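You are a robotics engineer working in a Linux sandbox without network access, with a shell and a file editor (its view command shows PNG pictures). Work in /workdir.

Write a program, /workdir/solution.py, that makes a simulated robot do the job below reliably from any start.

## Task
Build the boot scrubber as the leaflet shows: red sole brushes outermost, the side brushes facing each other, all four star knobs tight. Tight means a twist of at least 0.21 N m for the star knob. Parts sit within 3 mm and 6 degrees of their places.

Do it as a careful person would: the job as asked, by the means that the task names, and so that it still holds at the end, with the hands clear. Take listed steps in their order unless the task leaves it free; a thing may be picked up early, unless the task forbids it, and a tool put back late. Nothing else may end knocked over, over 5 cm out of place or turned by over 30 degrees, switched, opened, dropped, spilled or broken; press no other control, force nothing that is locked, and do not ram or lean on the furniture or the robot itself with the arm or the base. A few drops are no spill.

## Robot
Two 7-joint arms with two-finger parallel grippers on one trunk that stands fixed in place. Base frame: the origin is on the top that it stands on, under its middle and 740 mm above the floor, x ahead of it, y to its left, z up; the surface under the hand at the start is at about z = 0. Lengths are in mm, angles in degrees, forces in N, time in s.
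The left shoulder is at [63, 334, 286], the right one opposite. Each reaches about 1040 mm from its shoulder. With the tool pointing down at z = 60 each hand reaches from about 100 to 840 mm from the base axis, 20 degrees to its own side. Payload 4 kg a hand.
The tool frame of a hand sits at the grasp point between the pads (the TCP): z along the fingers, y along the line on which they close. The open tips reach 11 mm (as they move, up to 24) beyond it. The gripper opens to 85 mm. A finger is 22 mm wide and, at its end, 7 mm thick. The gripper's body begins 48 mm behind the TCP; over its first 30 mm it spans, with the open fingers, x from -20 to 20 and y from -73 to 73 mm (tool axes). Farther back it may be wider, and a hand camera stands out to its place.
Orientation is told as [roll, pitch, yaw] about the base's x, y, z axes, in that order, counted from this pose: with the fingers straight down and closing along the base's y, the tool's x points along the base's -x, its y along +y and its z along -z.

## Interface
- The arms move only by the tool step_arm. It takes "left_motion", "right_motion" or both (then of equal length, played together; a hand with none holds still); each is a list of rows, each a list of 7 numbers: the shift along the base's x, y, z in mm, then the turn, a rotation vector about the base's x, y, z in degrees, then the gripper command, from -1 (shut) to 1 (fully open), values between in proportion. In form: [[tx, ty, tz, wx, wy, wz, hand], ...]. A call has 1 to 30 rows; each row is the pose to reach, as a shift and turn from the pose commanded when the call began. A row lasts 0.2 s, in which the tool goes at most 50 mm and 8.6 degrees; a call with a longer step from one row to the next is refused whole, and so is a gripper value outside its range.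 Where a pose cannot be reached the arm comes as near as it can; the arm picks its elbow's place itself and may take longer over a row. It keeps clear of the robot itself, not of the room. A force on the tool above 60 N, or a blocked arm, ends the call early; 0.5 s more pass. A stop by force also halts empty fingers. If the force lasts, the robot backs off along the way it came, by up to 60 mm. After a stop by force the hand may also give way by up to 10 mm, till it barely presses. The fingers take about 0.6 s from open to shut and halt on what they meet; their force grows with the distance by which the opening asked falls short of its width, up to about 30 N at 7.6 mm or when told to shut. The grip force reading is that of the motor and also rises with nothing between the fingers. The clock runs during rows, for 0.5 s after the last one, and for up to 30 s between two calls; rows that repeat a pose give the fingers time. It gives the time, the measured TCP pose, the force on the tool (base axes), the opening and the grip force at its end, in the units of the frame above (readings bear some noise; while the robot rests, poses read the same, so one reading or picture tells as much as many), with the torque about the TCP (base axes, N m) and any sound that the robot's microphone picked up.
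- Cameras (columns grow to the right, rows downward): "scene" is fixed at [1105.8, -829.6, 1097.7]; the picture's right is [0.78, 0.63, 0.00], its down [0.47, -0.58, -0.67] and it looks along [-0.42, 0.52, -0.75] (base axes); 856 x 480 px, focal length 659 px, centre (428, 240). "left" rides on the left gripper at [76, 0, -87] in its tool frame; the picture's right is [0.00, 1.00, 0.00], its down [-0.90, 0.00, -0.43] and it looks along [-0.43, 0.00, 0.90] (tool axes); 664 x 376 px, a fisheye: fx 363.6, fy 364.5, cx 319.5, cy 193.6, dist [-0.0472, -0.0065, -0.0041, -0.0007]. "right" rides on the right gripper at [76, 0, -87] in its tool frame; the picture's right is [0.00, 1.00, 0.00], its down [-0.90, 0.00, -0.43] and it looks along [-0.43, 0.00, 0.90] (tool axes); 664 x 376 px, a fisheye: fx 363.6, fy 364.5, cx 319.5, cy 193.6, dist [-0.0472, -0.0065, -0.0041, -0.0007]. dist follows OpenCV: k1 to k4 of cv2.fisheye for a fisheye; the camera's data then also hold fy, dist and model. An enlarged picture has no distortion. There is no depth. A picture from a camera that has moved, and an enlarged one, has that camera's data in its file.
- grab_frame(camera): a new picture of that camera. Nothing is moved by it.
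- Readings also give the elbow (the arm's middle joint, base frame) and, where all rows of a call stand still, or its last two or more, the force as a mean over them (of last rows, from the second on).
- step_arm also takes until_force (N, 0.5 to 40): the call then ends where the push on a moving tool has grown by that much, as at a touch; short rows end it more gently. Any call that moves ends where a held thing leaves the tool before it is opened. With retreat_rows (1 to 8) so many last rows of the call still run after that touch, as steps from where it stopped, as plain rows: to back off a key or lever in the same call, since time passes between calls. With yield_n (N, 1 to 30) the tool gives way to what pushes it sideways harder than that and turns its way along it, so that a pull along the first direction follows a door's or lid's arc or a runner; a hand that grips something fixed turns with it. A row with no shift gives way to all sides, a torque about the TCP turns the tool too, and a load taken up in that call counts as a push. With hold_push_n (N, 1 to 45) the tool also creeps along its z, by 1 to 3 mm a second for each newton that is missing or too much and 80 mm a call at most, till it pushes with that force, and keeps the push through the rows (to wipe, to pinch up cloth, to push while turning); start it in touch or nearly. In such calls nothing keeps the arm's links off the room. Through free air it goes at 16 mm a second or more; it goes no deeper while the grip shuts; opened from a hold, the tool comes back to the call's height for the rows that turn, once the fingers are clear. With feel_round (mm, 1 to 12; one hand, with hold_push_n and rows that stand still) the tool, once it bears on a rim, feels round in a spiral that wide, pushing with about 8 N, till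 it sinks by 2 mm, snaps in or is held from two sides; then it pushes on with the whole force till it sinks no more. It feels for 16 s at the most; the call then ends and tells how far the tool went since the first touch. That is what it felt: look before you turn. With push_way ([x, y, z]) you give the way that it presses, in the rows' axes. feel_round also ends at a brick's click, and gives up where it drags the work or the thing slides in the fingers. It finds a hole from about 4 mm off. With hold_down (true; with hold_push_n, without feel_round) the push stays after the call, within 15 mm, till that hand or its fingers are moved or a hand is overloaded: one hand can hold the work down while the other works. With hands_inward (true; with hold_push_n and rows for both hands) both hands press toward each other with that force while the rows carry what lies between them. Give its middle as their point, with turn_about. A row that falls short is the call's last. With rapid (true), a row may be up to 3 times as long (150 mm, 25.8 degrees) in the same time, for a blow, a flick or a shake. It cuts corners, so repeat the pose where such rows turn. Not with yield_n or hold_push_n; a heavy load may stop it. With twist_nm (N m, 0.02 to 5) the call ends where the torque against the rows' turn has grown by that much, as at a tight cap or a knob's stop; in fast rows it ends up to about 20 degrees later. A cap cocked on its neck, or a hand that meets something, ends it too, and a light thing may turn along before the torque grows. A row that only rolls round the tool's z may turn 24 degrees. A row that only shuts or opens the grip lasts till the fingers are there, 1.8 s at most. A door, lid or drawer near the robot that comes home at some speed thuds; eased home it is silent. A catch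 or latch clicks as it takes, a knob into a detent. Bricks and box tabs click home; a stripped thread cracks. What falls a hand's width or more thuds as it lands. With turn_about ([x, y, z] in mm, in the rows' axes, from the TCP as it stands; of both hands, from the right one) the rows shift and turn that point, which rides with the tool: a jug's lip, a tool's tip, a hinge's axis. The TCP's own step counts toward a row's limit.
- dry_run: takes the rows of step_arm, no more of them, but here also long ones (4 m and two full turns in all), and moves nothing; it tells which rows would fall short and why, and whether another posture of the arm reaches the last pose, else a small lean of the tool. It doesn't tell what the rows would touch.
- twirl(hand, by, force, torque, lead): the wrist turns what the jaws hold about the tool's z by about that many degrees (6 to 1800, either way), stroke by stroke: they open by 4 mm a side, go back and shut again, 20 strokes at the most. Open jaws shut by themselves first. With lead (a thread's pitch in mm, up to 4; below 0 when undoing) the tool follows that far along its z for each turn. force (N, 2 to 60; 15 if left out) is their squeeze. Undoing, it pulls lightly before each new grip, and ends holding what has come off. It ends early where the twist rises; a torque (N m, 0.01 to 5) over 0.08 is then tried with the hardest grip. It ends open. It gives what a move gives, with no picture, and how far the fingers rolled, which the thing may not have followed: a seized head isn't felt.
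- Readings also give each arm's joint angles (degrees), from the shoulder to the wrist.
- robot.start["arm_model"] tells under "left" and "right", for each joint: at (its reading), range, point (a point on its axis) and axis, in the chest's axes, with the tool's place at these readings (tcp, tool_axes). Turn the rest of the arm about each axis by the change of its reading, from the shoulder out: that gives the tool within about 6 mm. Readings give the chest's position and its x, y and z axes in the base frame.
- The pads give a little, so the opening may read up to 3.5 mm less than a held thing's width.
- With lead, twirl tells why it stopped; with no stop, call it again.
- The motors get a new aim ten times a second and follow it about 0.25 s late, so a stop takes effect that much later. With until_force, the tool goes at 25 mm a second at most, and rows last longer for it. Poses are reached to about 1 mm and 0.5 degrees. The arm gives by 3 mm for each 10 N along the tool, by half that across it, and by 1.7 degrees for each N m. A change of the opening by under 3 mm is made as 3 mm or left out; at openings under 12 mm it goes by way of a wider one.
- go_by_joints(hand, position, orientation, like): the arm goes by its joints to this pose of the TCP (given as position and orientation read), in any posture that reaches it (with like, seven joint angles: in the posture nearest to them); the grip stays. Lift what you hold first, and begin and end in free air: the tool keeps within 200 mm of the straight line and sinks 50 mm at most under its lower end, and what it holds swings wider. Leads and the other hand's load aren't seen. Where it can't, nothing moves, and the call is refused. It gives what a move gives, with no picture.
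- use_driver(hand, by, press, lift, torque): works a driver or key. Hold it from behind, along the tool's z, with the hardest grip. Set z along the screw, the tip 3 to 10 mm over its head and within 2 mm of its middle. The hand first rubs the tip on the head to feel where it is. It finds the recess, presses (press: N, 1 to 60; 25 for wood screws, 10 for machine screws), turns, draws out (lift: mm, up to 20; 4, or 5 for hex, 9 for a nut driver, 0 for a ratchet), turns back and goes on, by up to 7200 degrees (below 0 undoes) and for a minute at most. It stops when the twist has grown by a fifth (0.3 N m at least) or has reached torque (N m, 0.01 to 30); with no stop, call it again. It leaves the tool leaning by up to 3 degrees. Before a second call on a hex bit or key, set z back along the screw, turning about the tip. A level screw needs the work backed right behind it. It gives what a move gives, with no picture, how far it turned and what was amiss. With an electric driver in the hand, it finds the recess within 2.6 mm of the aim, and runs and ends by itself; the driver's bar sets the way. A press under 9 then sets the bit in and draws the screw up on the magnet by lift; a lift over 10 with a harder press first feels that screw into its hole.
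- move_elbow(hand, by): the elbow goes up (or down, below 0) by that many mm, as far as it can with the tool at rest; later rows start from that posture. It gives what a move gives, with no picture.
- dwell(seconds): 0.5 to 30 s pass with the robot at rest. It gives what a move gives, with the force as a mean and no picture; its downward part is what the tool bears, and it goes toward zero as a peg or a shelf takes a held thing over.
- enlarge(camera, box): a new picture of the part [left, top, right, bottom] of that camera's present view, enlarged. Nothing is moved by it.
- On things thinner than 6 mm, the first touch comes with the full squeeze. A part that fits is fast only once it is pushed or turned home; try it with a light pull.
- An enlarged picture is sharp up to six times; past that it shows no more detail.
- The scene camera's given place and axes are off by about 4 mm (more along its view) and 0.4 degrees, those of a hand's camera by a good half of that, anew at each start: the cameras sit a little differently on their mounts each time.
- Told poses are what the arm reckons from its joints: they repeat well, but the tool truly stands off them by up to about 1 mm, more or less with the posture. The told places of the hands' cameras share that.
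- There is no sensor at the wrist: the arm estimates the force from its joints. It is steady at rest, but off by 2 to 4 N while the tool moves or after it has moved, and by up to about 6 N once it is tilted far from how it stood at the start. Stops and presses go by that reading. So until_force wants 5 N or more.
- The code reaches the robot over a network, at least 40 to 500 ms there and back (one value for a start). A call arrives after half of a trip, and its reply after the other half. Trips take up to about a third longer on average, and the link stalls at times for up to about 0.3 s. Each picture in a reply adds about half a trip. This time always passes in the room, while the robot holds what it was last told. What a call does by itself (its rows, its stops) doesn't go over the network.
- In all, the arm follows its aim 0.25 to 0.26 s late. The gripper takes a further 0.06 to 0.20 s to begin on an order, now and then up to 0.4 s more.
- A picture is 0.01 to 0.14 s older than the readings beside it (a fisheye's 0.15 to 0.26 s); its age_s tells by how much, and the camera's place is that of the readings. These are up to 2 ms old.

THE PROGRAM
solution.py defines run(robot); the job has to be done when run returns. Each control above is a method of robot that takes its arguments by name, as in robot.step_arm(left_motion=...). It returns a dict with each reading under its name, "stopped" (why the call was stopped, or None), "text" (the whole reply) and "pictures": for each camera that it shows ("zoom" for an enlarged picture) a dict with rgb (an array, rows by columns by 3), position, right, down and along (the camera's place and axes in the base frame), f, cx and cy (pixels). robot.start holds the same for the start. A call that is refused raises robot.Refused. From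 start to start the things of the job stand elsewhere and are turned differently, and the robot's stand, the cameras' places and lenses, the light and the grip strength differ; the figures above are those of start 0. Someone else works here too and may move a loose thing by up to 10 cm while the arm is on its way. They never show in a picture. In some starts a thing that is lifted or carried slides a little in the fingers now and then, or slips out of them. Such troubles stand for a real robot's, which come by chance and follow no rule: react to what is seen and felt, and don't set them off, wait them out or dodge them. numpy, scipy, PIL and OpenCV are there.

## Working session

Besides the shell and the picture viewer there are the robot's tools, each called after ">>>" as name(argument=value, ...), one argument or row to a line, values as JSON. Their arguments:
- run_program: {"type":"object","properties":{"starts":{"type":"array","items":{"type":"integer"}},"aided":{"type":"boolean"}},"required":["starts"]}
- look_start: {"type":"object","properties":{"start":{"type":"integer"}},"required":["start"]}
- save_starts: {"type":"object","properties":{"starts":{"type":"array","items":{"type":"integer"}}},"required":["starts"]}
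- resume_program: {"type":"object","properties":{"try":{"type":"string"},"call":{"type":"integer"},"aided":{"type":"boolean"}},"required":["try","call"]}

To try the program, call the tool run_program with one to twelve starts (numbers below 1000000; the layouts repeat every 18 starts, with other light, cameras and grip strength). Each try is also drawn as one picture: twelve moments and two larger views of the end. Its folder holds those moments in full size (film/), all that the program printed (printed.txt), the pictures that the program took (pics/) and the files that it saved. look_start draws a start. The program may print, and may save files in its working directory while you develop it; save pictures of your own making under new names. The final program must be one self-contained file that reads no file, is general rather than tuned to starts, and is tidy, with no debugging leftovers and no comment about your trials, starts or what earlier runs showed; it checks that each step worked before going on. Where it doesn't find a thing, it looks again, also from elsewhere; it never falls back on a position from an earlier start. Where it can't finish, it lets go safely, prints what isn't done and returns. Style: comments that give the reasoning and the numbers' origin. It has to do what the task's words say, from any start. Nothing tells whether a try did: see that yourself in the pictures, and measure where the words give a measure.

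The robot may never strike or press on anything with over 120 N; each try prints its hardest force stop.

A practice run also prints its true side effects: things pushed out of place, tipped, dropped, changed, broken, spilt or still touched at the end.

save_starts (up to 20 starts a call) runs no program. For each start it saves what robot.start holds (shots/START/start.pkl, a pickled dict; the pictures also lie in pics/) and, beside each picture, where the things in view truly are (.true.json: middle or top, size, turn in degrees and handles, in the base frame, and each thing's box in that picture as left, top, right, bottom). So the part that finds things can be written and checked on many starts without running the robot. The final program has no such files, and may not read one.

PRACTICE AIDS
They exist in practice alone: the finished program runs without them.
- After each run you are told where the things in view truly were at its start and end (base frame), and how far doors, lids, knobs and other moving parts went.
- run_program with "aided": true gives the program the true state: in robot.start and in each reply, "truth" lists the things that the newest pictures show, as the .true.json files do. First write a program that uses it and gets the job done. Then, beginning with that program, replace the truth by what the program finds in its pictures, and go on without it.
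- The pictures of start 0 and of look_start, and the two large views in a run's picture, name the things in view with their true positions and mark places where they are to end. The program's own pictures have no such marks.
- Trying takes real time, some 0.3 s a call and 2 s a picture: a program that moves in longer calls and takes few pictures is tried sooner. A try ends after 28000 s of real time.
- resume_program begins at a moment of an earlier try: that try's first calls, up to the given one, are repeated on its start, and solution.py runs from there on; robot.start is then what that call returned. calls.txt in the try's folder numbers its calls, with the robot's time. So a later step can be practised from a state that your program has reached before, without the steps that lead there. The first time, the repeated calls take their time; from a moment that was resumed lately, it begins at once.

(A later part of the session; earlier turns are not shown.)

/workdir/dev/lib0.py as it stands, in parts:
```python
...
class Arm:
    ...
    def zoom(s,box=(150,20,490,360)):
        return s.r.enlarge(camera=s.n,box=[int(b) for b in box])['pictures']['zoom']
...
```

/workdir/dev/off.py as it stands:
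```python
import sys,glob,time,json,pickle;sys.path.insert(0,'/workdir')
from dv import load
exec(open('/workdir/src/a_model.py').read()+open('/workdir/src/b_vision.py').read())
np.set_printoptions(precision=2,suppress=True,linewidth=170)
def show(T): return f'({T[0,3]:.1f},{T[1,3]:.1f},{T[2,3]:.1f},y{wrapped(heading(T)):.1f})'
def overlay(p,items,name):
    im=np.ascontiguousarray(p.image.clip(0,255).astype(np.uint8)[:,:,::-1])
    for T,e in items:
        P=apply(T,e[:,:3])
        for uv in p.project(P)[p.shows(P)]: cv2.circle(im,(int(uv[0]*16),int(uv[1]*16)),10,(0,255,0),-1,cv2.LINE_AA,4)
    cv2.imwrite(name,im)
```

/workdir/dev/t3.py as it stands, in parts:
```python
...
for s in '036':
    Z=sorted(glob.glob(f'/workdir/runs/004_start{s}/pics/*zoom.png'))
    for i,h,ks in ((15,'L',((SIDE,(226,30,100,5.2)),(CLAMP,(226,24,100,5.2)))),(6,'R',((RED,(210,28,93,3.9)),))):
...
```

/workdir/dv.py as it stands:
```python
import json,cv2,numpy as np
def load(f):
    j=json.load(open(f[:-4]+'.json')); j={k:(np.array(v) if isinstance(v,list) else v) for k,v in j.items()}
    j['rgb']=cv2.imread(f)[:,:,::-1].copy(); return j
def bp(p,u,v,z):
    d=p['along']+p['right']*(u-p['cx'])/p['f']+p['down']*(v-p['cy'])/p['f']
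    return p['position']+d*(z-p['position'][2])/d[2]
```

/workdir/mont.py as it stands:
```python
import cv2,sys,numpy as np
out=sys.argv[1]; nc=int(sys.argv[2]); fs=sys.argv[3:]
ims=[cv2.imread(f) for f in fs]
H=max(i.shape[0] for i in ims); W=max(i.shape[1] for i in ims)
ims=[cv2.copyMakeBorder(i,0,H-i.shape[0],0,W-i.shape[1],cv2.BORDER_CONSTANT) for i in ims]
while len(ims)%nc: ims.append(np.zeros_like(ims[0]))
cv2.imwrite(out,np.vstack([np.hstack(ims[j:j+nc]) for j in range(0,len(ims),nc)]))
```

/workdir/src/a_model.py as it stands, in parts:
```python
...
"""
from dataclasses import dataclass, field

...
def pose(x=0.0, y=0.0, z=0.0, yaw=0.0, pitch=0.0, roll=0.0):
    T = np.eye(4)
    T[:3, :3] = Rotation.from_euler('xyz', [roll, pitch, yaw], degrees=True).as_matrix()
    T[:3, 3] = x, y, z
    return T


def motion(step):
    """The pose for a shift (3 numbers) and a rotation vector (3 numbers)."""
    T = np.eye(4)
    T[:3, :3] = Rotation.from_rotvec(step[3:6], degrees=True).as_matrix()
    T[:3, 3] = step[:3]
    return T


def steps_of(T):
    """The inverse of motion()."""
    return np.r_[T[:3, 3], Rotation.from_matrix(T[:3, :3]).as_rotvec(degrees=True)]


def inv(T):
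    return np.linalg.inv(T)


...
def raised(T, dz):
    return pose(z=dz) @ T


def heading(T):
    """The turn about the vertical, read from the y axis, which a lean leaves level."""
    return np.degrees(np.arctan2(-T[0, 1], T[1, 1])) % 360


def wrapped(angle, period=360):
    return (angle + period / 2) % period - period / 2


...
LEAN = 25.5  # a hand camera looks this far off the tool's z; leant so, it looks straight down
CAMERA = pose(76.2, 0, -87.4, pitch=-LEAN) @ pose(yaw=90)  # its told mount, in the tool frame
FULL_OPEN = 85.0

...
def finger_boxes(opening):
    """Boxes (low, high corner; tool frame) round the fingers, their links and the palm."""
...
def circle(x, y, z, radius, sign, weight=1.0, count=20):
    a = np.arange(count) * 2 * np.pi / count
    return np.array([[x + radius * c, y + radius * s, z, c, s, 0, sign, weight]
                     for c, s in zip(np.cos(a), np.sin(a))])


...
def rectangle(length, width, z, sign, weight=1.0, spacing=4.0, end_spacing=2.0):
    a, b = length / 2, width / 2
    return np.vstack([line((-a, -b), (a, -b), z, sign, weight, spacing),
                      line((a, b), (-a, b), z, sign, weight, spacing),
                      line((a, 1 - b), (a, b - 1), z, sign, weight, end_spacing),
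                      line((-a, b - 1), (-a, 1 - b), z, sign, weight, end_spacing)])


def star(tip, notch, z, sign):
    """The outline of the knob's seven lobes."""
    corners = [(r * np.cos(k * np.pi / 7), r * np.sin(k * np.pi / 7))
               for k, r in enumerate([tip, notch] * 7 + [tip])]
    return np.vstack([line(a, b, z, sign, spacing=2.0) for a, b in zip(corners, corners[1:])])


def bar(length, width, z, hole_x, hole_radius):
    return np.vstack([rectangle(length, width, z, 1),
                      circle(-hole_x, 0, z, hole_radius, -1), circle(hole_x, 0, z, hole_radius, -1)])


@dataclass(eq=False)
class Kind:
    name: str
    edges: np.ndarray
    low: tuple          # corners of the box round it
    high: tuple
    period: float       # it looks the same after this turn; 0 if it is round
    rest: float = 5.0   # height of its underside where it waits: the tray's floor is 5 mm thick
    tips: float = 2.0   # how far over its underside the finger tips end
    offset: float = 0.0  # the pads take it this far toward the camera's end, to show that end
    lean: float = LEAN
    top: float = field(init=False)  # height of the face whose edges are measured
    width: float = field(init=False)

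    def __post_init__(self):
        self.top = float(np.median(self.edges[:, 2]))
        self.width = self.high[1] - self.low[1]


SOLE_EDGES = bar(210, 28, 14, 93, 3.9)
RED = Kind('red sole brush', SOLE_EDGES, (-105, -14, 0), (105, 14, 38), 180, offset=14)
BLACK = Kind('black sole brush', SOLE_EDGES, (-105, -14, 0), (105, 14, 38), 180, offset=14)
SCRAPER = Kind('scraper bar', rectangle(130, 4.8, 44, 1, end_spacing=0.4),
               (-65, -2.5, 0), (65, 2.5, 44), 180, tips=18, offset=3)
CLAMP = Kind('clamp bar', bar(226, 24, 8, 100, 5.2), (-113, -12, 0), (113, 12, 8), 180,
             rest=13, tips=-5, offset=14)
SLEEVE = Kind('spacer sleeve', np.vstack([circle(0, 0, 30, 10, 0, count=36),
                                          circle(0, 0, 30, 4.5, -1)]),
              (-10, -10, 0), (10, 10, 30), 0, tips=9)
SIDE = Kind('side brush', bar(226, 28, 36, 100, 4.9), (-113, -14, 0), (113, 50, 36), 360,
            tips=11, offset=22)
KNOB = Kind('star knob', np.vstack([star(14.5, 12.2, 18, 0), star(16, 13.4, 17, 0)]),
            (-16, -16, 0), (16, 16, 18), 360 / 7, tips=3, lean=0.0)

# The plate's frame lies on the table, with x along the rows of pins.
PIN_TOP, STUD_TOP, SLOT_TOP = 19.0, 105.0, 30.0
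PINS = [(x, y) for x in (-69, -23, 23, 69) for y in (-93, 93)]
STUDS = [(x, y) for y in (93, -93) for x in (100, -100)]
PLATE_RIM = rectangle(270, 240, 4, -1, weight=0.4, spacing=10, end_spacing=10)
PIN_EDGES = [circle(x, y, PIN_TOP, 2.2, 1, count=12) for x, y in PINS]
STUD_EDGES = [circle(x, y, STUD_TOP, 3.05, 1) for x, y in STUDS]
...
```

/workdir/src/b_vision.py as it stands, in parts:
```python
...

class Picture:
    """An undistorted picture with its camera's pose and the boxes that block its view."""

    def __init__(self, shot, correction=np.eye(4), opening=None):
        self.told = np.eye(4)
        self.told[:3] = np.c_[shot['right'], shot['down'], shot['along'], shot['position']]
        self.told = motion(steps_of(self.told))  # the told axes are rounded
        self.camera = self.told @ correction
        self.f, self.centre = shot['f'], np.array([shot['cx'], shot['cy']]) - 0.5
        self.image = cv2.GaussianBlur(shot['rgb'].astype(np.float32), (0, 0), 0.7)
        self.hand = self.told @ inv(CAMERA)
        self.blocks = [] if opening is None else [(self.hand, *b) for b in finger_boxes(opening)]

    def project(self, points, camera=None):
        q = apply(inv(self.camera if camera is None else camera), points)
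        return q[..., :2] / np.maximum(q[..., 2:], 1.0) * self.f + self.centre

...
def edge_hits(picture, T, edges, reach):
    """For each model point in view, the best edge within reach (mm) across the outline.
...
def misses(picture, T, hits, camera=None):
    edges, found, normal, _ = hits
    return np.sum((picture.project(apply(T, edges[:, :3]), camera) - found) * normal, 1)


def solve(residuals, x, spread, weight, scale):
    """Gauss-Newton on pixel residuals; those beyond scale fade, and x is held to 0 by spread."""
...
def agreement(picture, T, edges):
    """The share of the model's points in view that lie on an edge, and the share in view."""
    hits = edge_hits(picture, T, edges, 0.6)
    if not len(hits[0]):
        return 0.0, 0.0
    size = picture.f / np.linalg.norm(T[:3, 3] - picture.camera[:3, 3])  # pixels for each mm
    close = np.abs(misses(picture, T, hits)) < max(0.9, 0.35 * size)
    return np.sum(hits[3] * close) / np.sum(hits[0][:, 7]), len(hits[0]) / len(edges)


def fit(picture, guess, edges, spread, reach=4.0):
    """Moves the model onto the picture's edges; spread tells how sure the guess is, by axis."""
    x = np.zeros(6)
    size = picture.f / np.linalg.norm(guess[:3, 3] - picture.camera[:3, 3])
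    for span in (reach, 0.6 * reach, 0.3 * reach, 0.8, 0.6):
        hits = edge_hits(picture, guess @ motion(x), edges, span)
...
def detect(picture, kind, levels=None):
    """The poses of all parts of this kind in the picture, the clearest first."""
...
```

```bash
cd /workdir && cat dev/exp1.py; python3 - <<'EOF'
import re
s=open('src/a_model.py').read()
s=s.replace("""CAMERA = pose(76.2, 0, -87.4, pitch=-LEAN) @ pose(yaw=90)  # its told mount, in the tool frame
""","")
s=s.replace("""SIDE = Kind('side brush', bar(226, 28, 36, 100, 4.9), (-113, -14, 0), (113, 50, 36), 360,""","""SIDE = Kind('side brush', bar(226, 30, 36, 100, 4.8), (-113, -15, 0), (113, 49, 36), 360,""")
s=s.replace("bar(226, 24, 8, 100, 5.2)","bar(226, 24, 8, 100, 4.9)").replace("bar(210, 28, 14, 93, 3.9)","bar(210, 28, 14, 93, 3.7)")
open('src/a_model.py','w').write(s)
s=open('src/b_vision.py').read()
s=s.replace('''class Picture:
    """An undistorted picture with its camera's pose and the boxes that block its view."""

    def __init__(self, shot, correction=np.eye(4), opening=None):
        self.told = np.eye(4)
        self.told[:3] = np.c_[shot['right'], shot['down'], shot['along'], shot['position']]
        self.told = motion(steps_of(self.told))  # the told axes are rounded
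        self.camera = self.told @ correction
''','''def told_camera(shot):
    T = np.eye(4)
    T[:3] = np.c_[shot['right'], shot['down'], shot['along'], shot['position']]
    return motion(steps_of(T))  # squares the rounded axes


class Picture:
    """An undistorted picture with its camera's pose and the boxes that block its view."""

    def __init__(self, shot, correction=np.eye(4), blocks=()):
        self.told = told_camera(shot)
        self.camera = self.told @ correction
''').replace('''        self.hand = self.told @ inv(CAMERA)
        self.blocks = [] if opening is None else [(self.hand, *b) for b in finger_boxes(opening)]
''','''        self.blocks = list(blocks)
''')
s=s.replace('''    """The share of the model's points in view that lie on an edge, and the share in view."""
    hits = edge_hits(picture, T, edges, 0.6)
    if not len(hits[0]):
        return 0.0, 0.0
    size = picture.f / np.linalg.norm(T[:3, 3] - picture.camera[:3, 3])  # pixels for each mm
    close = np.abs(misses(picture, T, hits)) < max(0.9, 0.35 * size)
    return np.sum(hits[3] * close) / np.sum(hits[0][:, 7]), len(hits[0]) / len(edges)
''','''    """The share of the model's points in view that lie on an edge, and the share in view.

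    A bar's long sides still match when it is shifted along them, so its ends and holes are
    counted apart, and the lower share holds.
    """
    hits = rows, _, _, weight = edge_hits(picture, T, edges, 0.6)
    size = picture.f / np.linalg.norm(T[:3, 3] - picture.camera[:3, 3])  # pixels for each mm
    good = weight * (np.abs(misses(picture, T, hits)) < max(0.9, 0.35 * size))
    ends = np.abs(rows[:, 4]) < 1
    if ends.sum() < 5:
        return 0.0, 0.0
    return min(good.sum() / rows[:, 7].sum(), good[ends].sum() / rows[ends, 7].sum()), \\
        len(rows) / len(edges)
''')
open('src/b_vision.py','w').write(s)
EOF
cat >> dev/off.py <<'EOF'
CORR={'3R':[1.69,1.28,2.71,-.05,.18,-.13],'3L':[-1.5,.67,.85,0,-.1,-.11],'0R':[3.01,-1.64,1.09,-.08,-.35,.04],'0L':[.3,0,-.42,-.23,.45,.17],'6R':[-.78,.57,-1.53,.03,.12,-.39],'6L':[-3.13,.53,6.8,0,.17,-.16]}
CAMERA = pose(75.6, 0, -86.6, pitch=-LEAN) @ pose(yaw=90)
def pic(f,corr=np.zeros(6),opening=85):
    s=load(f);h=told_camera(s)@inv(CAMERA)
    return Picture(s,motion(np.array(corr,float)),[(h,*b) for b in finger_boxes(opening)])
EOF
cat > dev/t5.py <<'EOF'
exec(open('/workdir/dev/off.py').read())
Z=sorted(glob.glob(f'/workdir/runs/005_start3/pics/*zoom.png'))
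fs=[]
for i,h,k,T,w in ((6,'R',RED,pose(549.5,-258,5,89),28),(10,'R',SCRAPER,pose(435,-259,5,89),5),(14,'R',SLEEVE,pose(515,-407,5,89),20),(19,'L',KNOB,pose(447,490,5,24),32),(24,'L',CLAMP,pose(616,335,13,91),24),(29,'L',SIDE,pose(557,334,5,91),64)):
  for j,dz in ((i,0),(i+2,50)):
    p=pic(Z[j],CORR['3'+h],w)
    G=raised(T,dz)
    if k is KNOB: G=max((fit(p,G@pose(yaw=a),k.edges,(3,3,.1,.01,.01,10),4) for a in range(0,51,10)),key=lambda T:agreement(p,T,k.edges)[0])
    for sp in ((3,3,.03,.01,.01,1),(3,3,3,.01,.01,1),(3,3,3,.01,3,1)):
        F=fit(p,G,k.edges,sp,4);print(k.name,dz,show(F),steps_of(inv(G)@F),np.round(agreement(p,F,k.edges),2))
    overlay(p,[(F,k.edges)],f'/tmp/o{j}.png')
  fs.append(f'/tmp/o{j}.png')
import os;os.system('python3 /workdir/mont.py /workdir/pics/a.png 3 '+' '.join(fs))
EOF
python3 dev/t5.py
```

```text
def run(robot):
    sh={'st':robot.start};L=Arm(robot,'left',sh);R=Arm(robot,'right',sh)
    c=np.array(truth(robot,'plate')[0]['centre'])*[1,1,0]
    L.move([450,380,380]); R.move([450,-380,380])
    for A in (R,L):
        A.go([450,380*A.side,350],180)
        yy=270 if A is R else 90
        for yaw,tilt,dx,dy,z in ((180,25,0,0,330),(yy,25,0,0,330),(yy,0,0,0,300),(360-yy,0,-40,A.side*40,300),(180,0,0,0,260)):
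            ax=ori(yaw,tilt)@[-.43,0,.9]
            cam=c+[dx,dy,50]-ax*(z-50)/-ax[2]
            A.go(camtcp(cam,yaw,tilt),yaw,tilt); robot.dwell(seconds=0.5)
            A.zoom((130,0,510,376))
        A.frame()
        t=np.array(truth(robot,'red sole' if A is R else 'side brush')[1]['centre'],float)
        A.go(camtcp([t[0]-20,t[1]+A.side*20,400],180,25),180,25); A.frame(); A.zoom((130,0,510,376))
        A.go(camtcp([t[0]-20,t[1]+A.side*20,400],yy,20),yy,20); A.frame(); A.zoom((130,0,510,376))
        A.go([480,380*A.side,250],180); scenezoom(robot,[480,380*A.side,330],260)
        A.grip(28); A.frame()
        A.go([480,380*A.side,250],270); scenezoom(robot,[480,380*A.side,330],260)
        A.grip(0); A.frame(); A.grip(85)
red sole brush 0 (549.5,-258.2,5.0,y88.8) [-0.2   0.01 -0.01 -0.    0.   -0.22] [1.   0.36]
red sole brush 0 (549.5,-257.6,3.8,y88.8) [ 0.36  0.05 -1.22  0.   -0.   -0.23] [0.98 0.36]
red sole brush 0 (549.5,-257.6,3.6,y88.8) [ 0.37  0.05 -1.44 -0.   -0.19 -0.23] [0.98 0.36]
red sole brush 50 (549.4,-259.0,55.0,y88.8) [-1.02  0.11 -0.01 -0.    0.   -0.24] [0.92 0.36]
red sole brush 50 (549.4,-258.3,53.5,y88.8) [-0.34  0.14 -1.5   0.   -0.   -0.25] [1.   0.36]
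red sole brush 50 (549.4,-258.3,53.5,y88.8) [-0.33  0.14 -1.53  0.   -0.03 -0.25] [1.   0.36]
scraper bar 0 (434.5,-259.4,5.0,y88.3) [-0.43  0.52 -0.   -0.    0.   -0.7 ] [0.63 0.45]
scraper bar 0 (434.4,-257.5,-1.5,y88.4) [ 1.47  0.67 -6.54 -0.    0.   -0.58] [0.77 0.45]
scraper bar 0 (434.4,-259.3,-2.0,y88.7) [-0.33  0.6  -6.98 -0.    5.11 -0.28] [0.94 0.45]
scraper bar 50 (435.5,-259.1,55.0,y88.5) [-0.08 -0.54 -0.    0.    0.   -0.53] [0.67 0.45]
scraper bar 50 (435.2,-257.2,48.5,y88.3) [ 1.84 -0.18 -6.51 -0.    0.   -0.65] [0.63 0.45]
scraper bar 50 (435.3,-258.8,46.9,y88.8) [ 0.18 -0.32 -8.1  -0.    5.69 -0.18] [0.83 0.45]
spacer sleeve 0 (514.9,-407.1,5.0,y89.0) [-0.09  0.1  -0.    0.   -0.    0.  ] [0.92 0.7 ]
spacer sleeve 0 (514.9,-407.2,4.5,y89.0) [-0.22  0.1  -0.5   0.   -0.    0.  ] [0.93 0.7 ]
spacer sleeve 0 (514.9,-407.0,4.7,y89.0) [ 0.04  0.1  -0.35  0.   -0.43  0.  ] [0.92 0.7 ]
spacer sleeve 50 (515.4,-406.6,55.0,y89.0) [ 0.43 -0.42 -0.   -0.   -0.    0.  ] [0.72 0.7 ]
spacer sleeve 50 (515.4,-407.0,53.7,y89.0) [ 0.05 -0.4  -1.26  0.   -0.    0.  ] [0.76 0.7 ]
spacer sleeve 50 (515.4,-406.5,54.0,y89.0) [ 0.51 -0.41 -0.99  0.   -0.76  0.  ] [0.76 0.7 ]
star knob 0 (447.0,490.0,5.0,y24.0) [-0.  0.  0.  0.  0. -0.] [0. 0.]
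star knob 0 (447.0,490.0,5.0,y24.0) [-0.  0.  0.  0.  0. -0.] [0. 0.]
star knob 0 (447.0,490.0,5.0,y24.0) [-0.  0.  0.  0.  0. -0.] [0. 0.]
star knob 50 (447.0,490.0,55.0,y24.0) [-0.  0.  0.  0.  0. -0.] [0. 0.]
star knob 50 (447.0,490.0,55.0,y24.0) [-0.  0.  0.  0.  0. -0.] [0. 0.]
star knob 50 (447.0,490.0,55.0,y24.0) [-0.  0.  0.  0.  0. -0.] [0. 0.]
clamp bar 0 (616.5,334.6,13.0,y91.1) [-0.38 -0.51 -0.01 -0.   -0.    0.06] [0.39 0.37]
clamp bar 0 (616.5,332.9,9.6,y90.9) [-2.09 -0.48 -3.38 -0.   -0.   -0.13] [0.5  0.37]
clamp bar 0 (616.5,332.8,10.1,y90.9) [-2.21 -0.49 -2.88 -0.   -0.46 -0.14] [0.5  0.37]
clamp bar 50 (615.7,331.7,63.0,y91.1) [-3.3   0.39 -0.   -0.   -0.    0.05] [0.55 0.37]
clamp bar 50 (616.0,329.8,59.0,y90.8) [-5.15  0.07 -3.97 -0.    0.   -0.16] [0.5  0.37]
clamp bar 50 (616.0,330.0,58.2,y90.9) [-4.99  0.08 -4.76 -0.    0.94 -0.15] [0.89 0.37]
side brush 0 (556.6,330.7,5.0,y91.0) [-3.29  0.48 -0.01  0.   -0.   -0.05] [0. 0.]
side brush 0 (556.6,330.1,3.9,y91.0) [-3.86  0.42 -1.08  0.    0.    0.03] [0. 0.]
side brush 0 (556.7,330.1,3.7,y91.0) [-3.92  0.39 -1.3   0.    0.24 -0.  ] [0. 0.]
side brush 50 (557.3,332.8,55.0,y91.3) [-1.17 -0.3   0.   -0.    0.    0.28] [0.29 0.29]
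side brush 50 (557.3,329.7,49.2,y91.3) [-4.26 -0.25 -5.79  0.    0.    0.34] [1.  0.3]
side brush 50 (557.3,329.7,49.2,y91.3) [-4.27 -0.26 -5.82  0.    0.04  0.32] [1.  0.3]
```

View /workdir/pics/a.png

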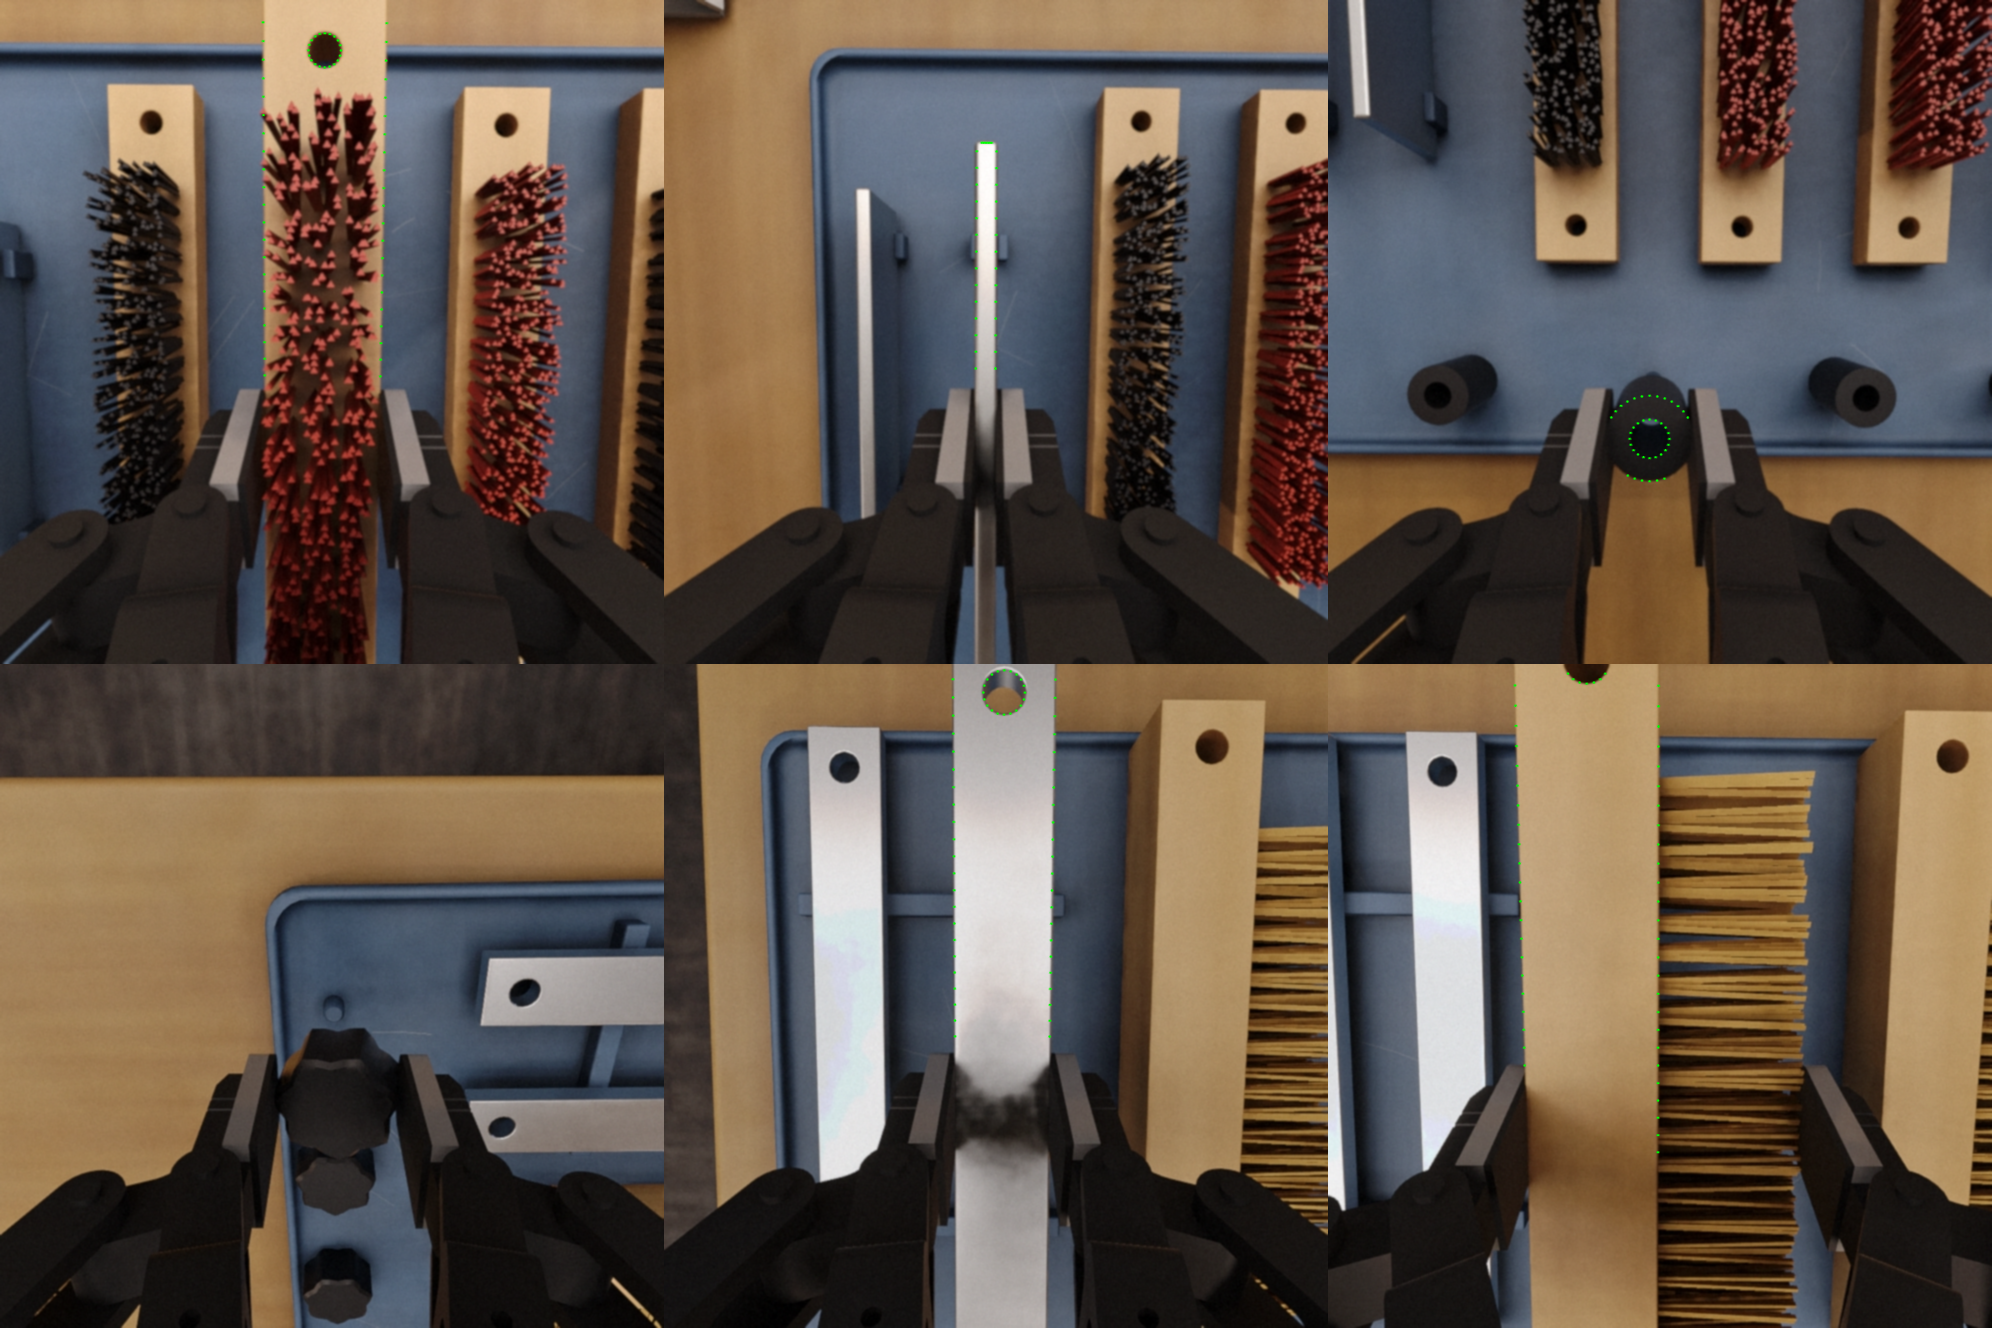

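```bash
cd /workdir && tail -32 runs/005_start3/log.txt | cut -c1-150; cat > dev/t6.py <<'EOF'
exec(open('/workdir/dev/off.py').read())
Z=sorted(glob.glob(f'/workdir/runs/005_start3/pics/*zoom.png'))
ims=[cv2.imread(Z[i]) for i in (24,26,29,31)]
a=np.hstack([i[:330,180:500] for i in ims]);cv2.imwrite('pics/a.png',cv2.resize(a,None,fx=1.5,fy=1.5,interpolation=cv2.INTER_CUBIC))
for i in (24,26,29,31): print(load(Z[i])['position'])
EOF
python3 dev/t6.py
```

```text
gr left t 124.6 p [656.7, 494.5, 100.4] [0.0, 0.0, -179.9] F [-1.4, -0.1, -2.3] [-0.17, -0.39, -0.22] w 50.4 0.0 q [-12, 52, 6, 62, -5, 65, 18]  
mv left t 125.8 p [657.5, 493.6, 100.4] [0.0, 0.0, -179.9] F [-0.6, 1.5, -2.3] [-0.39, -0.32, -0.21] w 50.4 0.1 q [-12, 52, 6, 62, -5, 65, 18]  
mv left t 129.5 p [656.7, 494.2, 30.0] [0.0, 0.0, 179.6] F [-0.9, 0.6, -1.9] [-0.12, -0.23, -0.01] w 50.4 0.0 q [-13, 57, 5, 65, -5, 57, 19]  
gr left t 135.7 p [656.9, 497.6, 31.3] [0.0, -0.2, -179.7] F [-0.2, 2.8, 0.1] [0.05, -0.19, 0.18] w 37.3 29.5 q [-13, 57, 5, 65, -5, 57, 19]  
mv left t 139.6 p [656.3, 489.6, 77.0] [0.5, -0.5, -179.9] F [-1.9, -1.3, -8.7] [-0.51, -0.13, 0.05] w 36.4 30.0 q [-12, 54, 5, 63, -5, 63, 18]  
dw left t 141.4 p [656.3, 491.0, 79.8] [0.1, 0.1, 179.8] F [-1.4, 0.4, -1.8] [-0.06, -0.29, 0.0] w 32.8 29.7 q [-12, 53, 5, 64, -5, 62, 18]  
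mv left t 145.2 p [657.0, 492.8, 34.5] [0.2, 0.1, 179.8] F [-0.3, 1.2, -2.2] [-0.42, -0.02, 0.02] w 32.4 29.6 q [-13, 57, 5, 65, -5, 57, 19] stopped i
gr left t 146.8 p [657.0, 492.8, 34.7] [0.1, 0.1, 179.8] F [-0.3, 1.4, -1.9] [-0.43, -0.04, 0.02] w 50.0 0.0 q [-13, 57, 5, 65, -5, 57, 19]  
mv left t 149.1 p [656.9, 493.8, 161.2] [0.1, 0.1, 179.8] F [-0.7, 0.2, -1.0] [-0.04, -0.23, -0.07] w 50.0 0.0 q [-13, 49, 5, 58, -4, 73, 18]  
mv left t 152.5 p [550.1, 330.1, 199.4] [0.0, 19.6, 89.8] F [-0.9, 0.4, -2.7] [-0.11, -0.02, 0.01] w 50.0 0.0 q [-29, 35, -28, 85, -3, 64, 97]  
mv left t 154.4 p [615.2, 281.2, 83.5] [0.2, 20.4, 90.8] F [-0.9, 0.9, -0.1] [-0.32, -0.18, -0.15] w 50.0 0.1 q [-19, 50, -25, 80, -1, 53, 93]  
mv left t 156.1 p [616.0, 333.8, 103.6] [-0.2, 20.1, 91.2] F [-0.2, 0.8, -1.1] [-0.3, 0.06, -0.04] w 50.0 0.1 q [-24, 49, -25, 77, 0, 57, 96]  
gr left t 157.7 p [616.0, 333.6, 103.4] [-0.2, 20.0, 91.2] F [-0.3, 0.8, -1.2] [-0.31, 0.05, -0.03] w 41.9 0.1 q [-24, 49, -25, 77, 0, 57, 96]  
mv left t 158.8 p [616.0, 333.6, 103.4] [-0.2, 20.0, 91.2] F [-0.3, 0.8, -1.2] [-0.32, 0.05, -0.03] w 41.9 0.1 q [-24, 49, -25, 77, 0, 57, 96]  
mv left t 162.6 p [616.1, 332.3, 34.0] [0.2, 19.9, 91.0] F [-1.4, 0.0, -2.0] [-0.22, -0.16, -0.06] w 41.9 0.0 q [-24, 56, -24, 79, 0, 50, 97]  
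gr left t 164.3 p [616.3, 332.3, 34.2] [0.2, 19.9, 91.0] F [-1.2, 0.1, -1.6] [-0.2, -0.17, -0.06] w 23.9 30.0 q [-24, 56, -24, 79, 0, 50, 97]  
mv left t 168.3 p [616.2, 333.5, 84.3] [0.2, 19.8, 91.0] F [-2.1, 1.8, -2.1] [-0.22, -0.42, 0.12] w 23.9 29.5 q [-24, 51, -24, 78, -1, 56, 97]  
dw left t 170.1 p [616.0, 333.5, 83.9] [0.2, 19.8, 91.0] F [-2.1, 1.9, -2.1] [-0.24, -0.42, 0.13] w 23.9 29.7 q [-24, 51, -24, 78, -1, 56, 97]  
mv left t 174.0 p [616.1, 332.6, 34.3] [0.2, 19.9, 91.0] F [-1.3, 1.8, -0.3] [-0.38, -0.17, 0.23] w 23.9 29.9 q [-23, 55, -23, 79, 0, 50, 98]  
gr left t 175.7 p [615.7, 332.3, 34.1] [0.2, 19.9, 91.0] F [-1.2, 0.7, -0.2] [-0.09, -0.16, 0.2] w 42.5 0.1 q [-23, 55, -23, 79, 0, 50, 98]  
mv left t 178.0 p [615.5, 332.8, 163.9] [0.2, 19.9, 91.0] F [-0.3, 1.8, -1.4] [-0.48, -0.11, 0.03] w 42.5 0.0 q [-24, 45, -25, 73, -1, 65, 95]  
mv left t 179.8 p [539.7, 291.3, 103.7] [0.2, 19.9, 91.0] F [0.2, 0.9, -1.8] [-0.32, -0.1, -0.04] w 42.5 0.0 q [-25, 41, -27, 95, -2, 47, 94]  
mv left t 181.6 p [540.2, 332.0, 106.8] [-0.1, 20.2, 90.8] F [-1.8, 1.6, -2.8] [-0.35, -0.48, -0.04] w 42.5 0.1 q [-30, 42, -27, 94, -2, 49, 99]  
gr left t 183.3 p [540.1, 331.8, 106.8] [-0.1, 20.2, 90.8] F [-1.8, 1.5, -2.7] [-0.32, -0.48, -0.03] w 80.5 0.0 q [-30, 42, -27, 94, -2, 49, 99]  
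mv left t 184.5 p [540.4, 331.8, 107.9] [-0.2, 20.1, 90.8] F [-1.0, 1.2, -2.8] [-0.31, -0.28, -0.11] w 80.5 0.0 q [-30, 42, -27, 94, -2, 49, 99]  
mv left t 188.4 p [539.2, 332.1, 37.6] [0.3, 19.8, 91.4] F [-0.8, 1.0, -1.8] [-0.22, -0.21, 0.06] w 80.5 0.0 q [-28, 49, -25, 96, 0, 40, 99]  
gr left t 190.0 p [539.3, 332.0, 37.9] [0.3, 19.8, 91.3] F [0.2, 1.8, -2.4] [-0.53, -0.01, 0.01] w 64.1 29.7 q [-28, 49, -25, 96, 0, 40, 99]  
mv left t 193.9 p [540.2, 332.3, 88.5] [0.3, 19.8, 91.3] F [-1.7, 2.9, -4.0] [-0.62, -0.28, -0.13] w 64.1 30.1 q [-28, 43, -26, 94, -2, 47, 99]  
dw left t 195.6 p [540.2, 332.3, 88.0] [0.3, 19.8, 91.4] F [-1.1, 3.0, -4.4] [-0.67, -0.21, -0.15] w 64.1 29.2 q [-28, 43, -26, 95, -2, 47, 99]  
mv left t 199.4 p [540.7, 331.5, 46.0] [0.1, 20.1, 91.2] F [-1.0, 1.8, -3.7] [-0.48, -0.12, 0.05] w 64.1 29.6 q [-28, 48, -25, 96, -1, 41, 100] stoppe
gr left t 201.2 p [540.1, 332.2, 45.8] [0.1, 20.2, 91.2] F [-1.4, 1.8, -2.9] [-0.54, -0.21, 0.02] w 80.5 0.1 q [-28, 48, -25, 96, -1, 41, 100]  
mv left t 203.5 p [540.2, 331.8, 167.9] [0.3, 19.7, 91.3] F [-0.4, 0.6, -2.7] [-0.38, -0.25, -0.21] w 80.5 0.1 q [-30, 36, -28, 90, -3, 58, 97]  
[617.9 291.3 142.2]
[617.3 292.  191.9]
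[541.2 291.1 145.9]
[542.  290.9 195.9]
```

View /workdir/pics/a.png

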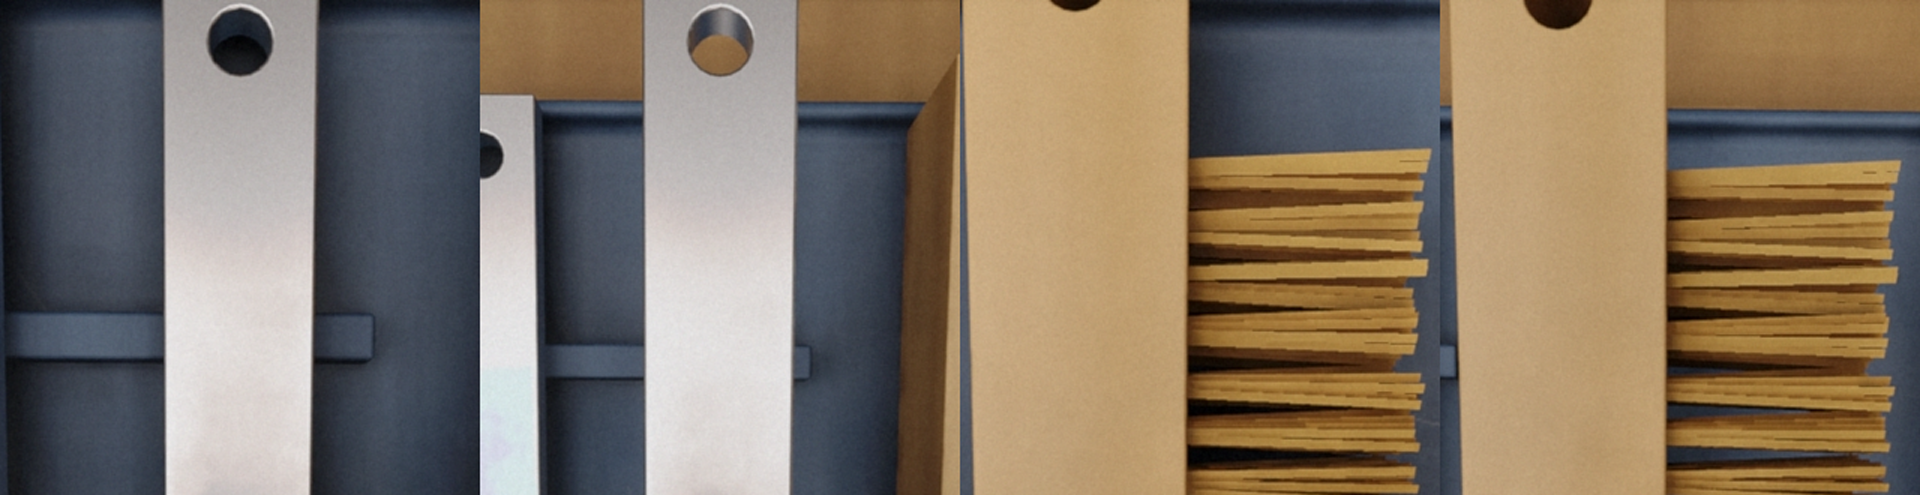

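```bash
cd /workdir && python3 - <<'EOF'
s=open('src/a_model.py').read()
i=s.index("@dataclass(eq=False)")
s=s[:i]+'''@dataclass(eq=False)
class Kind:
    name: str
    edges: np.ndarray
    low: tuple           # corners of the box round it
    high: tuple
    period: float        # it looks the same after this turn; 0 if at any turn
    tips: float          # how far over its underside the finger tips end
    offset: float = 0.0  # the pads take it this far toward the camera's end, to show that end
    rest: float = 5.0    # height of its underside where it waits: the tray's floor is 5 mm thick
    leans: tuple = (LEAN, 33.0, 15.0, 40.0)  # the others serve where the first is out of reach

    @property
    def top(self):
        """The height of the face whose edges are measured."""
        return float(np.median(self.edges[:, 2]))

    @property
    def width(self):
        return self.high[1] - self.low[1]

    @property
    def round(self):
        return self.period < 90


SOLE_EDGES = bar(209.7, 27.7, 14, 93, 3.8)
RED = Kind('red sole brush', SOLE_EDGES, (-105, -14, 0), (105, 14, 38), 180, tips=2.5, offset=14)
BLACK = replace(RED, name='black sole brush')
SCRAPER = Kind('scraper bar', rectangle(129.6, 4.6, 44, 1, end_spacing=0.4),
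               (-65, -2.5, 0), (65, 2.5, 44), 180, tips=18, offset=5)
CLAMP = Kind('clamp bar', bar(225.4, 23.4, 8, 100, 5.1), (-113, -12, 0), (113, 12, 8), 180,
             tips=-4, offset=16, rest=13)
SLEEVE = Kind('spacer sleeve', np.vstack([circle(0, 0, 30, 9.9, 0, count=36),
                                          circle(0, 0, 30, 4.5, -1)]),
              (-10, -10, 0), (10, 10, 30), 0, tips=9, offset=3)
SIDE = Kind('side brush', bar(225.7, 29.7, 36, 100, 4.9), (-113, -15, 0), (113, 49, 36), 360,
            tips=9, offset=22)
KNOB = Kind('star knob', np.vstack([star(14.5, 12.2, 18, 0), star(16, 13.4, 17, 0)]),
            (-16, -16, 0), (16, 16, 18), 360 / 7, tips=4, leans=(0.0,))

# The plate's frame lies on the table, with x along the rows of pins.
PIN_TOP, SLOT_TOP, STUD_TOP, BRISTLE_TOP = 19.0, 30.0, 105.0, 43.0
STUDS = [(x, y) for y in (93, -93) for x in (100, -100)]
PIN_EDGES = np.vstack([circle(x, y, PIN_TOP, 2.2, 1, count=12)
                       for x in (-69, -23, 23, 69) for y in (-93, 93)])
STUD_EDGES = np.vstack([circle(x, y, STUD_TOP, 3.05, 1) for x, y in STUDS])
PLATE = Kind('plate', rectangle(270, 240, 4, -1, spacing=10, end_spacing=10),
             (-135, -120, 0), (135, 120, 5), 180, tips=0, rest=0.0)


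@dataclass(eq=False)
class Seat:
    kind: Kind
    pose: np.ndarray     # in the plate's frame
    entry: float         # height of the underside at which it meets its pins, slots or studs
    release: float = 0.0  # the fingers let go this far over the seat


# The leaflet's steps. Each height is the one before plus that part's thickness. The fingers must
# stay over the sole bristles, so clamp bars and sleeves slide the last bit down their studs.
SEATS = (
    [Seat(kind, pose(x, 0, 5, 90), PIN_TOP)
     for kind, x in ((RED, 69), (BLACK, 23), (BLACK, -23), (RED, -69))]
    + [Seat(SCRAPER, pose(x, 0, 5, 90), SLOT_TOP) for x in (123, -123)]
    + [Seat(CLAMP, pose(0, y, 19), STUD_TOP, BRISTLE_TOP + 2 - CLAMP.tips - 19) for y in (-93, 93)]
    + [Seat(SLEEVE, pose(x, y, 27), STUD_TOP, BRISTLE_TOP + 2 - SLEEVE.tips - 27) for x, y in STUDS]
    + [Seat(SIDE, pose(0, y, 57, yaw), STUD_TOP) for y, yaw in ((-93, 0), (93, 180))]
    + [Seat(KNOB, pose(x, y, 93), STUD_TOP) for x, y in STUDS])
'''
s=s.replace("from dataclasses import dataclass, field","from dataclasses import dataclass, replace")
open('src/a_model.py','w').write(s)
EOF
cat >> src/b_vision.py <<'EOF'


def fit_plate(picture, guess, marks, spread):
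    """Fits the rim, which is found from far off, then the pins and studs, which are exact."""
    T = fit(picture, guess, PLATE.edges, spread, 8.0)
    return fit(picture, T, np.vstack([marks, PLATE.edges * [1, 1, 1, 1, 1, 1, 1, 0.05]]), spread, 2.5)


def calibrated(views, plate):
    """The error of a camera's mount, and the plate's pose, that explain all these views."""
    def residuals(x):
        return np.concatenate([misses(picture, plate @ pose(*x[6:8], 0, x[8]), hits,
                                      picture.told @ motion(x[:6])) for picture, hits in views])
    weight = np.concatenate([hits[3] for _, hits in views])
    x = np.zeros(9)
    for scale in (30.0, 5.0, 1.0):
        x = solve(residuals, x, (3, 3, 5, 0.4, 0.4, 0.4, 30, 30, 5), weight, scale)
    return motion(x[:6]), plate @ pose(*x[6:8], 0, x[8]), np.median(np.abs(residuals(x)))
EOF
cat > dev/t7.py <<'EOF'
exec(open('/workdir/dev/off.py').read())
MARKS=np.vstack([PIN_EDGES,STUD_EDGES])
for s in '036':
    Z=sorted(glob.glob(f'/workdir/runs/004_start{s}/pics/*zoom.png'))
    for h,fs in (('R',Z[0:5]),('L',Z[9:14])):
        t=time.time();views=[];corr=np.eye(4);plate=None
        for f in fs:
            p=pic(f,steps_of(corr))
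            if plate is None: plate=detect(p,PLATE)[0];plate=pose(plate[0,3],plate[1,3],0,wrapped(heading(plate),180))
            T=fit_plate(p,plate,MARKS,(10,10,5,.3,.3,2))
            print('   ',show(T),np.round(agreement(p,T,MARKS),2),np.round(agreement(p,T,PLATE.edges),2),end='')
            views.append((p,edge_hits(p,T,MARKS,0.6)))
            corr,plate,r=calibrated(views,plate)
        print('\n',s,h,steps_of(corr),CORR[s+h],show(plate),round(r,2),round(time.time()-t,1))
        for f in fs:
            p=pic(f,steps_of(corr));print('   ',steps_of(inv(plate)@fit_plate(p,plate,MARKS,(3,3,.01,.01,.01,1)))[[0,1,5]],steps_of(inv(plate)@fit(p,plate,PLATE.edges,(3,3,.01,.01,.01,1)))[[0,1,5]])
EOF
python3 dev/t7.py
```

```text
    (536.0,-66.9,1.0,y0.6) [1.   0.77] [0.46 0.57]    (535.7,-70.7,-0.5,y0.5) [1.   0.76] [0.48 0.57]    (538.2,-67.3,0.1,y0.6) [0.97 0.77] [0.1  0.88]    (538.1,-68.0,0.2,y0.7) [0.99 0.66] [0.27 0.87]    (538.3,-67.6,0.1,y0.8) [1.   0.62] [0.   0.84]
 0 R [ 2.42 -1.04  1.    0.14 -0.26 -0.09] [3.01, -1.64, 1.09, -0.08, -0.35, 0.04] (537.9,-67.8,0.0,y0.6) 0.28 0.5
    [-0.17  0.    0.01] [ 1.78  1.45 -0.01]
    [ 0.04 -0.31  0.02] [0.19 0.91 0.05]
    [0.   0.24 0.02] [1.86 0.44 0.  ]
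    [ 0.03 -0.03 -0.01] [-0.93  0.3   0.03]
    [ 0.15  0.   -0.03] [ 0.84 -0.65  0.01]
    (537.5,-64.6,-0.5,y0.9) [1.   0.77] [0.   0.58]    (536.9,-67.0,-0.1,y0.9) [1.   0.76] [0.32 0.58]    (536.9,-66.5,0.3,y0.9) [1.   0.77] [0.2  0.86]    (536.3,-67.2,-0.1,y0.7) [0.95 0.73] [0.02 0.65]    (536.0,-66.9,-0.0,y1.0) [0.97 0.69] [0.04 0.62]
 0 L [ 0.8   0.1  -0.51 -0.13  0.29  0.19] [0.3, 0, -0.42, -0.23, 0.45, 0.17] (536.4,-67.0,0.0,y0.7) 0.33 0.5
    [0.23 0.   0.03] [1.89 1.45 0.01]
    [-0.23 -0.08 -0.04] [-1.38 -1.34 -0.06]
    [0.17 0.02 0.  ] [-1.17 -0.15 -0.03]
    [0.02 0.   0.01] [-1.1   0.04  0.  ]
    [-0.23 -0.03  0.03] [ 0.36 -1.51 -0.02]
    (571.0,42.8,2.6,y0.4) [0.97 0.77] [0.25 0.58]    (568.9,41.4,-0.0,y0.4) [1.   0.77] [0.47 0.58]    (570.1,41.1,-0.0,y0.6) [0.94 0.77] [0.14 0.88]    (570.4,39.9,0.0,y0.6) [1.   0.51] [0.3  0.63]    (570.3,40.6,-0.0,y1.0) [0.93 0.63] [0.04 0.62]
 3 R [ 1.79  1.75  2.78  0.13  0.1  -0.36] [1.69, 1.28, 2.71, -0.05, 0.18, -0.13] (570.1,40.4,0.0,y0.8) 0.27 0.4
    [-0.23 -0.01 -0.05] [ 1.45  1.41 -0.04]
    [ 0.19 -0.34 -0.04] [ 0.15  1.11 -0.03]
    [-0.05  0.2   0.03] [ 1.23  0.61 -0.04]
    [ 0.07 -0.08 -0.01] [-0.93 -2.32 -0.07]
    [0.1  0.02 0.01] [ 0.66 -1.36 -0.04]
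    (570.6,37.4,0.9,y0.5) [0.96 0.77] [0.45 0.57]    (568.5,38.5,0.0,y0.5) [0.99 0.77] [0.44 0.58]    (570.1,40.2,-0.1,y0.5) [1.   0.77] [0.3  0.87]    (570.4,39.8,0.2,y0.6) [0.91 0.66] [0.13 0.64]    (569.8,39.6,0.4,y0.5) [0.98 0.66] [0.   0.62]
 3 L [-1.58  0.56  0.78  0.05 -0.14  0.13] [-1.5, 0.67, 0.85, 0, -0.1, -0.11] (570.2,39.7,0.0,y0.4) 0.31 0.4
    [0.12 0.05 0.01] [ 1.52 -0.04 -0.03]
    [ 0.01 -0.34 -0.03] [-1.51 -1.73 -0.  ]
    [0.04 0.18 0.01] [ 1.45 -0.13  0.01]
    [ 0.03  0.09 -0.01] [-1.04  0.17  0.  ]
    [-0.24 -0.04 -0.07] [0.22 1.37 0.  ]
    (464.8,-5.7,-1.8,y-4.6) [1.   0.77] [0.12 0.57]    (466.5,-4.8,0.0,y-4.6) [1.   0.66] [0.24 0.58]    (465.3,-4.9,-0.4,y-4.5) [1.   0.77] [0.06 0.88]    (465.4,-5.5,0.3,y-4.4) [1.   0.51] [0.21 0.65]    (465.5,-4.6,0.3,y-3.9) [1.   0.62] [0.04 0.61]
 6 R [-0.47  1.02 -1.65  0.2  -0.   -0.2 ] [-0.78, 0.57, -1.53, 0.03, 0.12, -0.39] (465.3,-5.3,0.0,y-4.4) 0.32 0.4
    [-0.37 -0.    0.  ] [1.26 1.43 0.  ]
    [ 0.15 -0.2   0.01] [-1.36  1.49  0.02]
    [0.09 0.03 0.03] [-1.38  0.39  0.02]
    [-0.04 -0.24 -0.01] [-1.6  -2.35  0.03]
    [ 0.05  0.14 -0.01] [ 0.68  1.84 -0.  ]
    (465.8,-8.1,6.7,y-4.5) [1.   0.77] [0.15 0.58]    (461.9,-6.5,0.1,y-4.5) [1.   0.77] [0.19 0.67]    (465.2,-5.0,0.2,y-4.5) [1.   0.77] [0.27 0.94]    (465.5,-5.4,-0.0,y-4.3) [0.91 0.66] [0.11 0.85]    (465.2,-5.4,0.4,y-4.4) [0.99 0.66] [0.03 0.82]
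 6 L [-3.13  0.5   6.78  0.04  0.1   0.07] [-3.13, 0.53, 6.8, 0, 0.17, -0.16] (465.3,-5.5,0.0,y-4.5) 0.29 0.5
    [ 0.08  0.03 -0.03] [ 1.62 -1.3  -0.03]
    [-0.04 -0.29  0.  ] [ 1.35 -1.6  -0.01]
    [-0.02  0.18 -0.  ] [ 1.38 -0.05  0.  ]
    [ 0.05 -0.01  0.02] [-0.8   0.11  0.02]
    [-0.07  0.04 -0.02] [ 0.47 -1.7   0.02]
```

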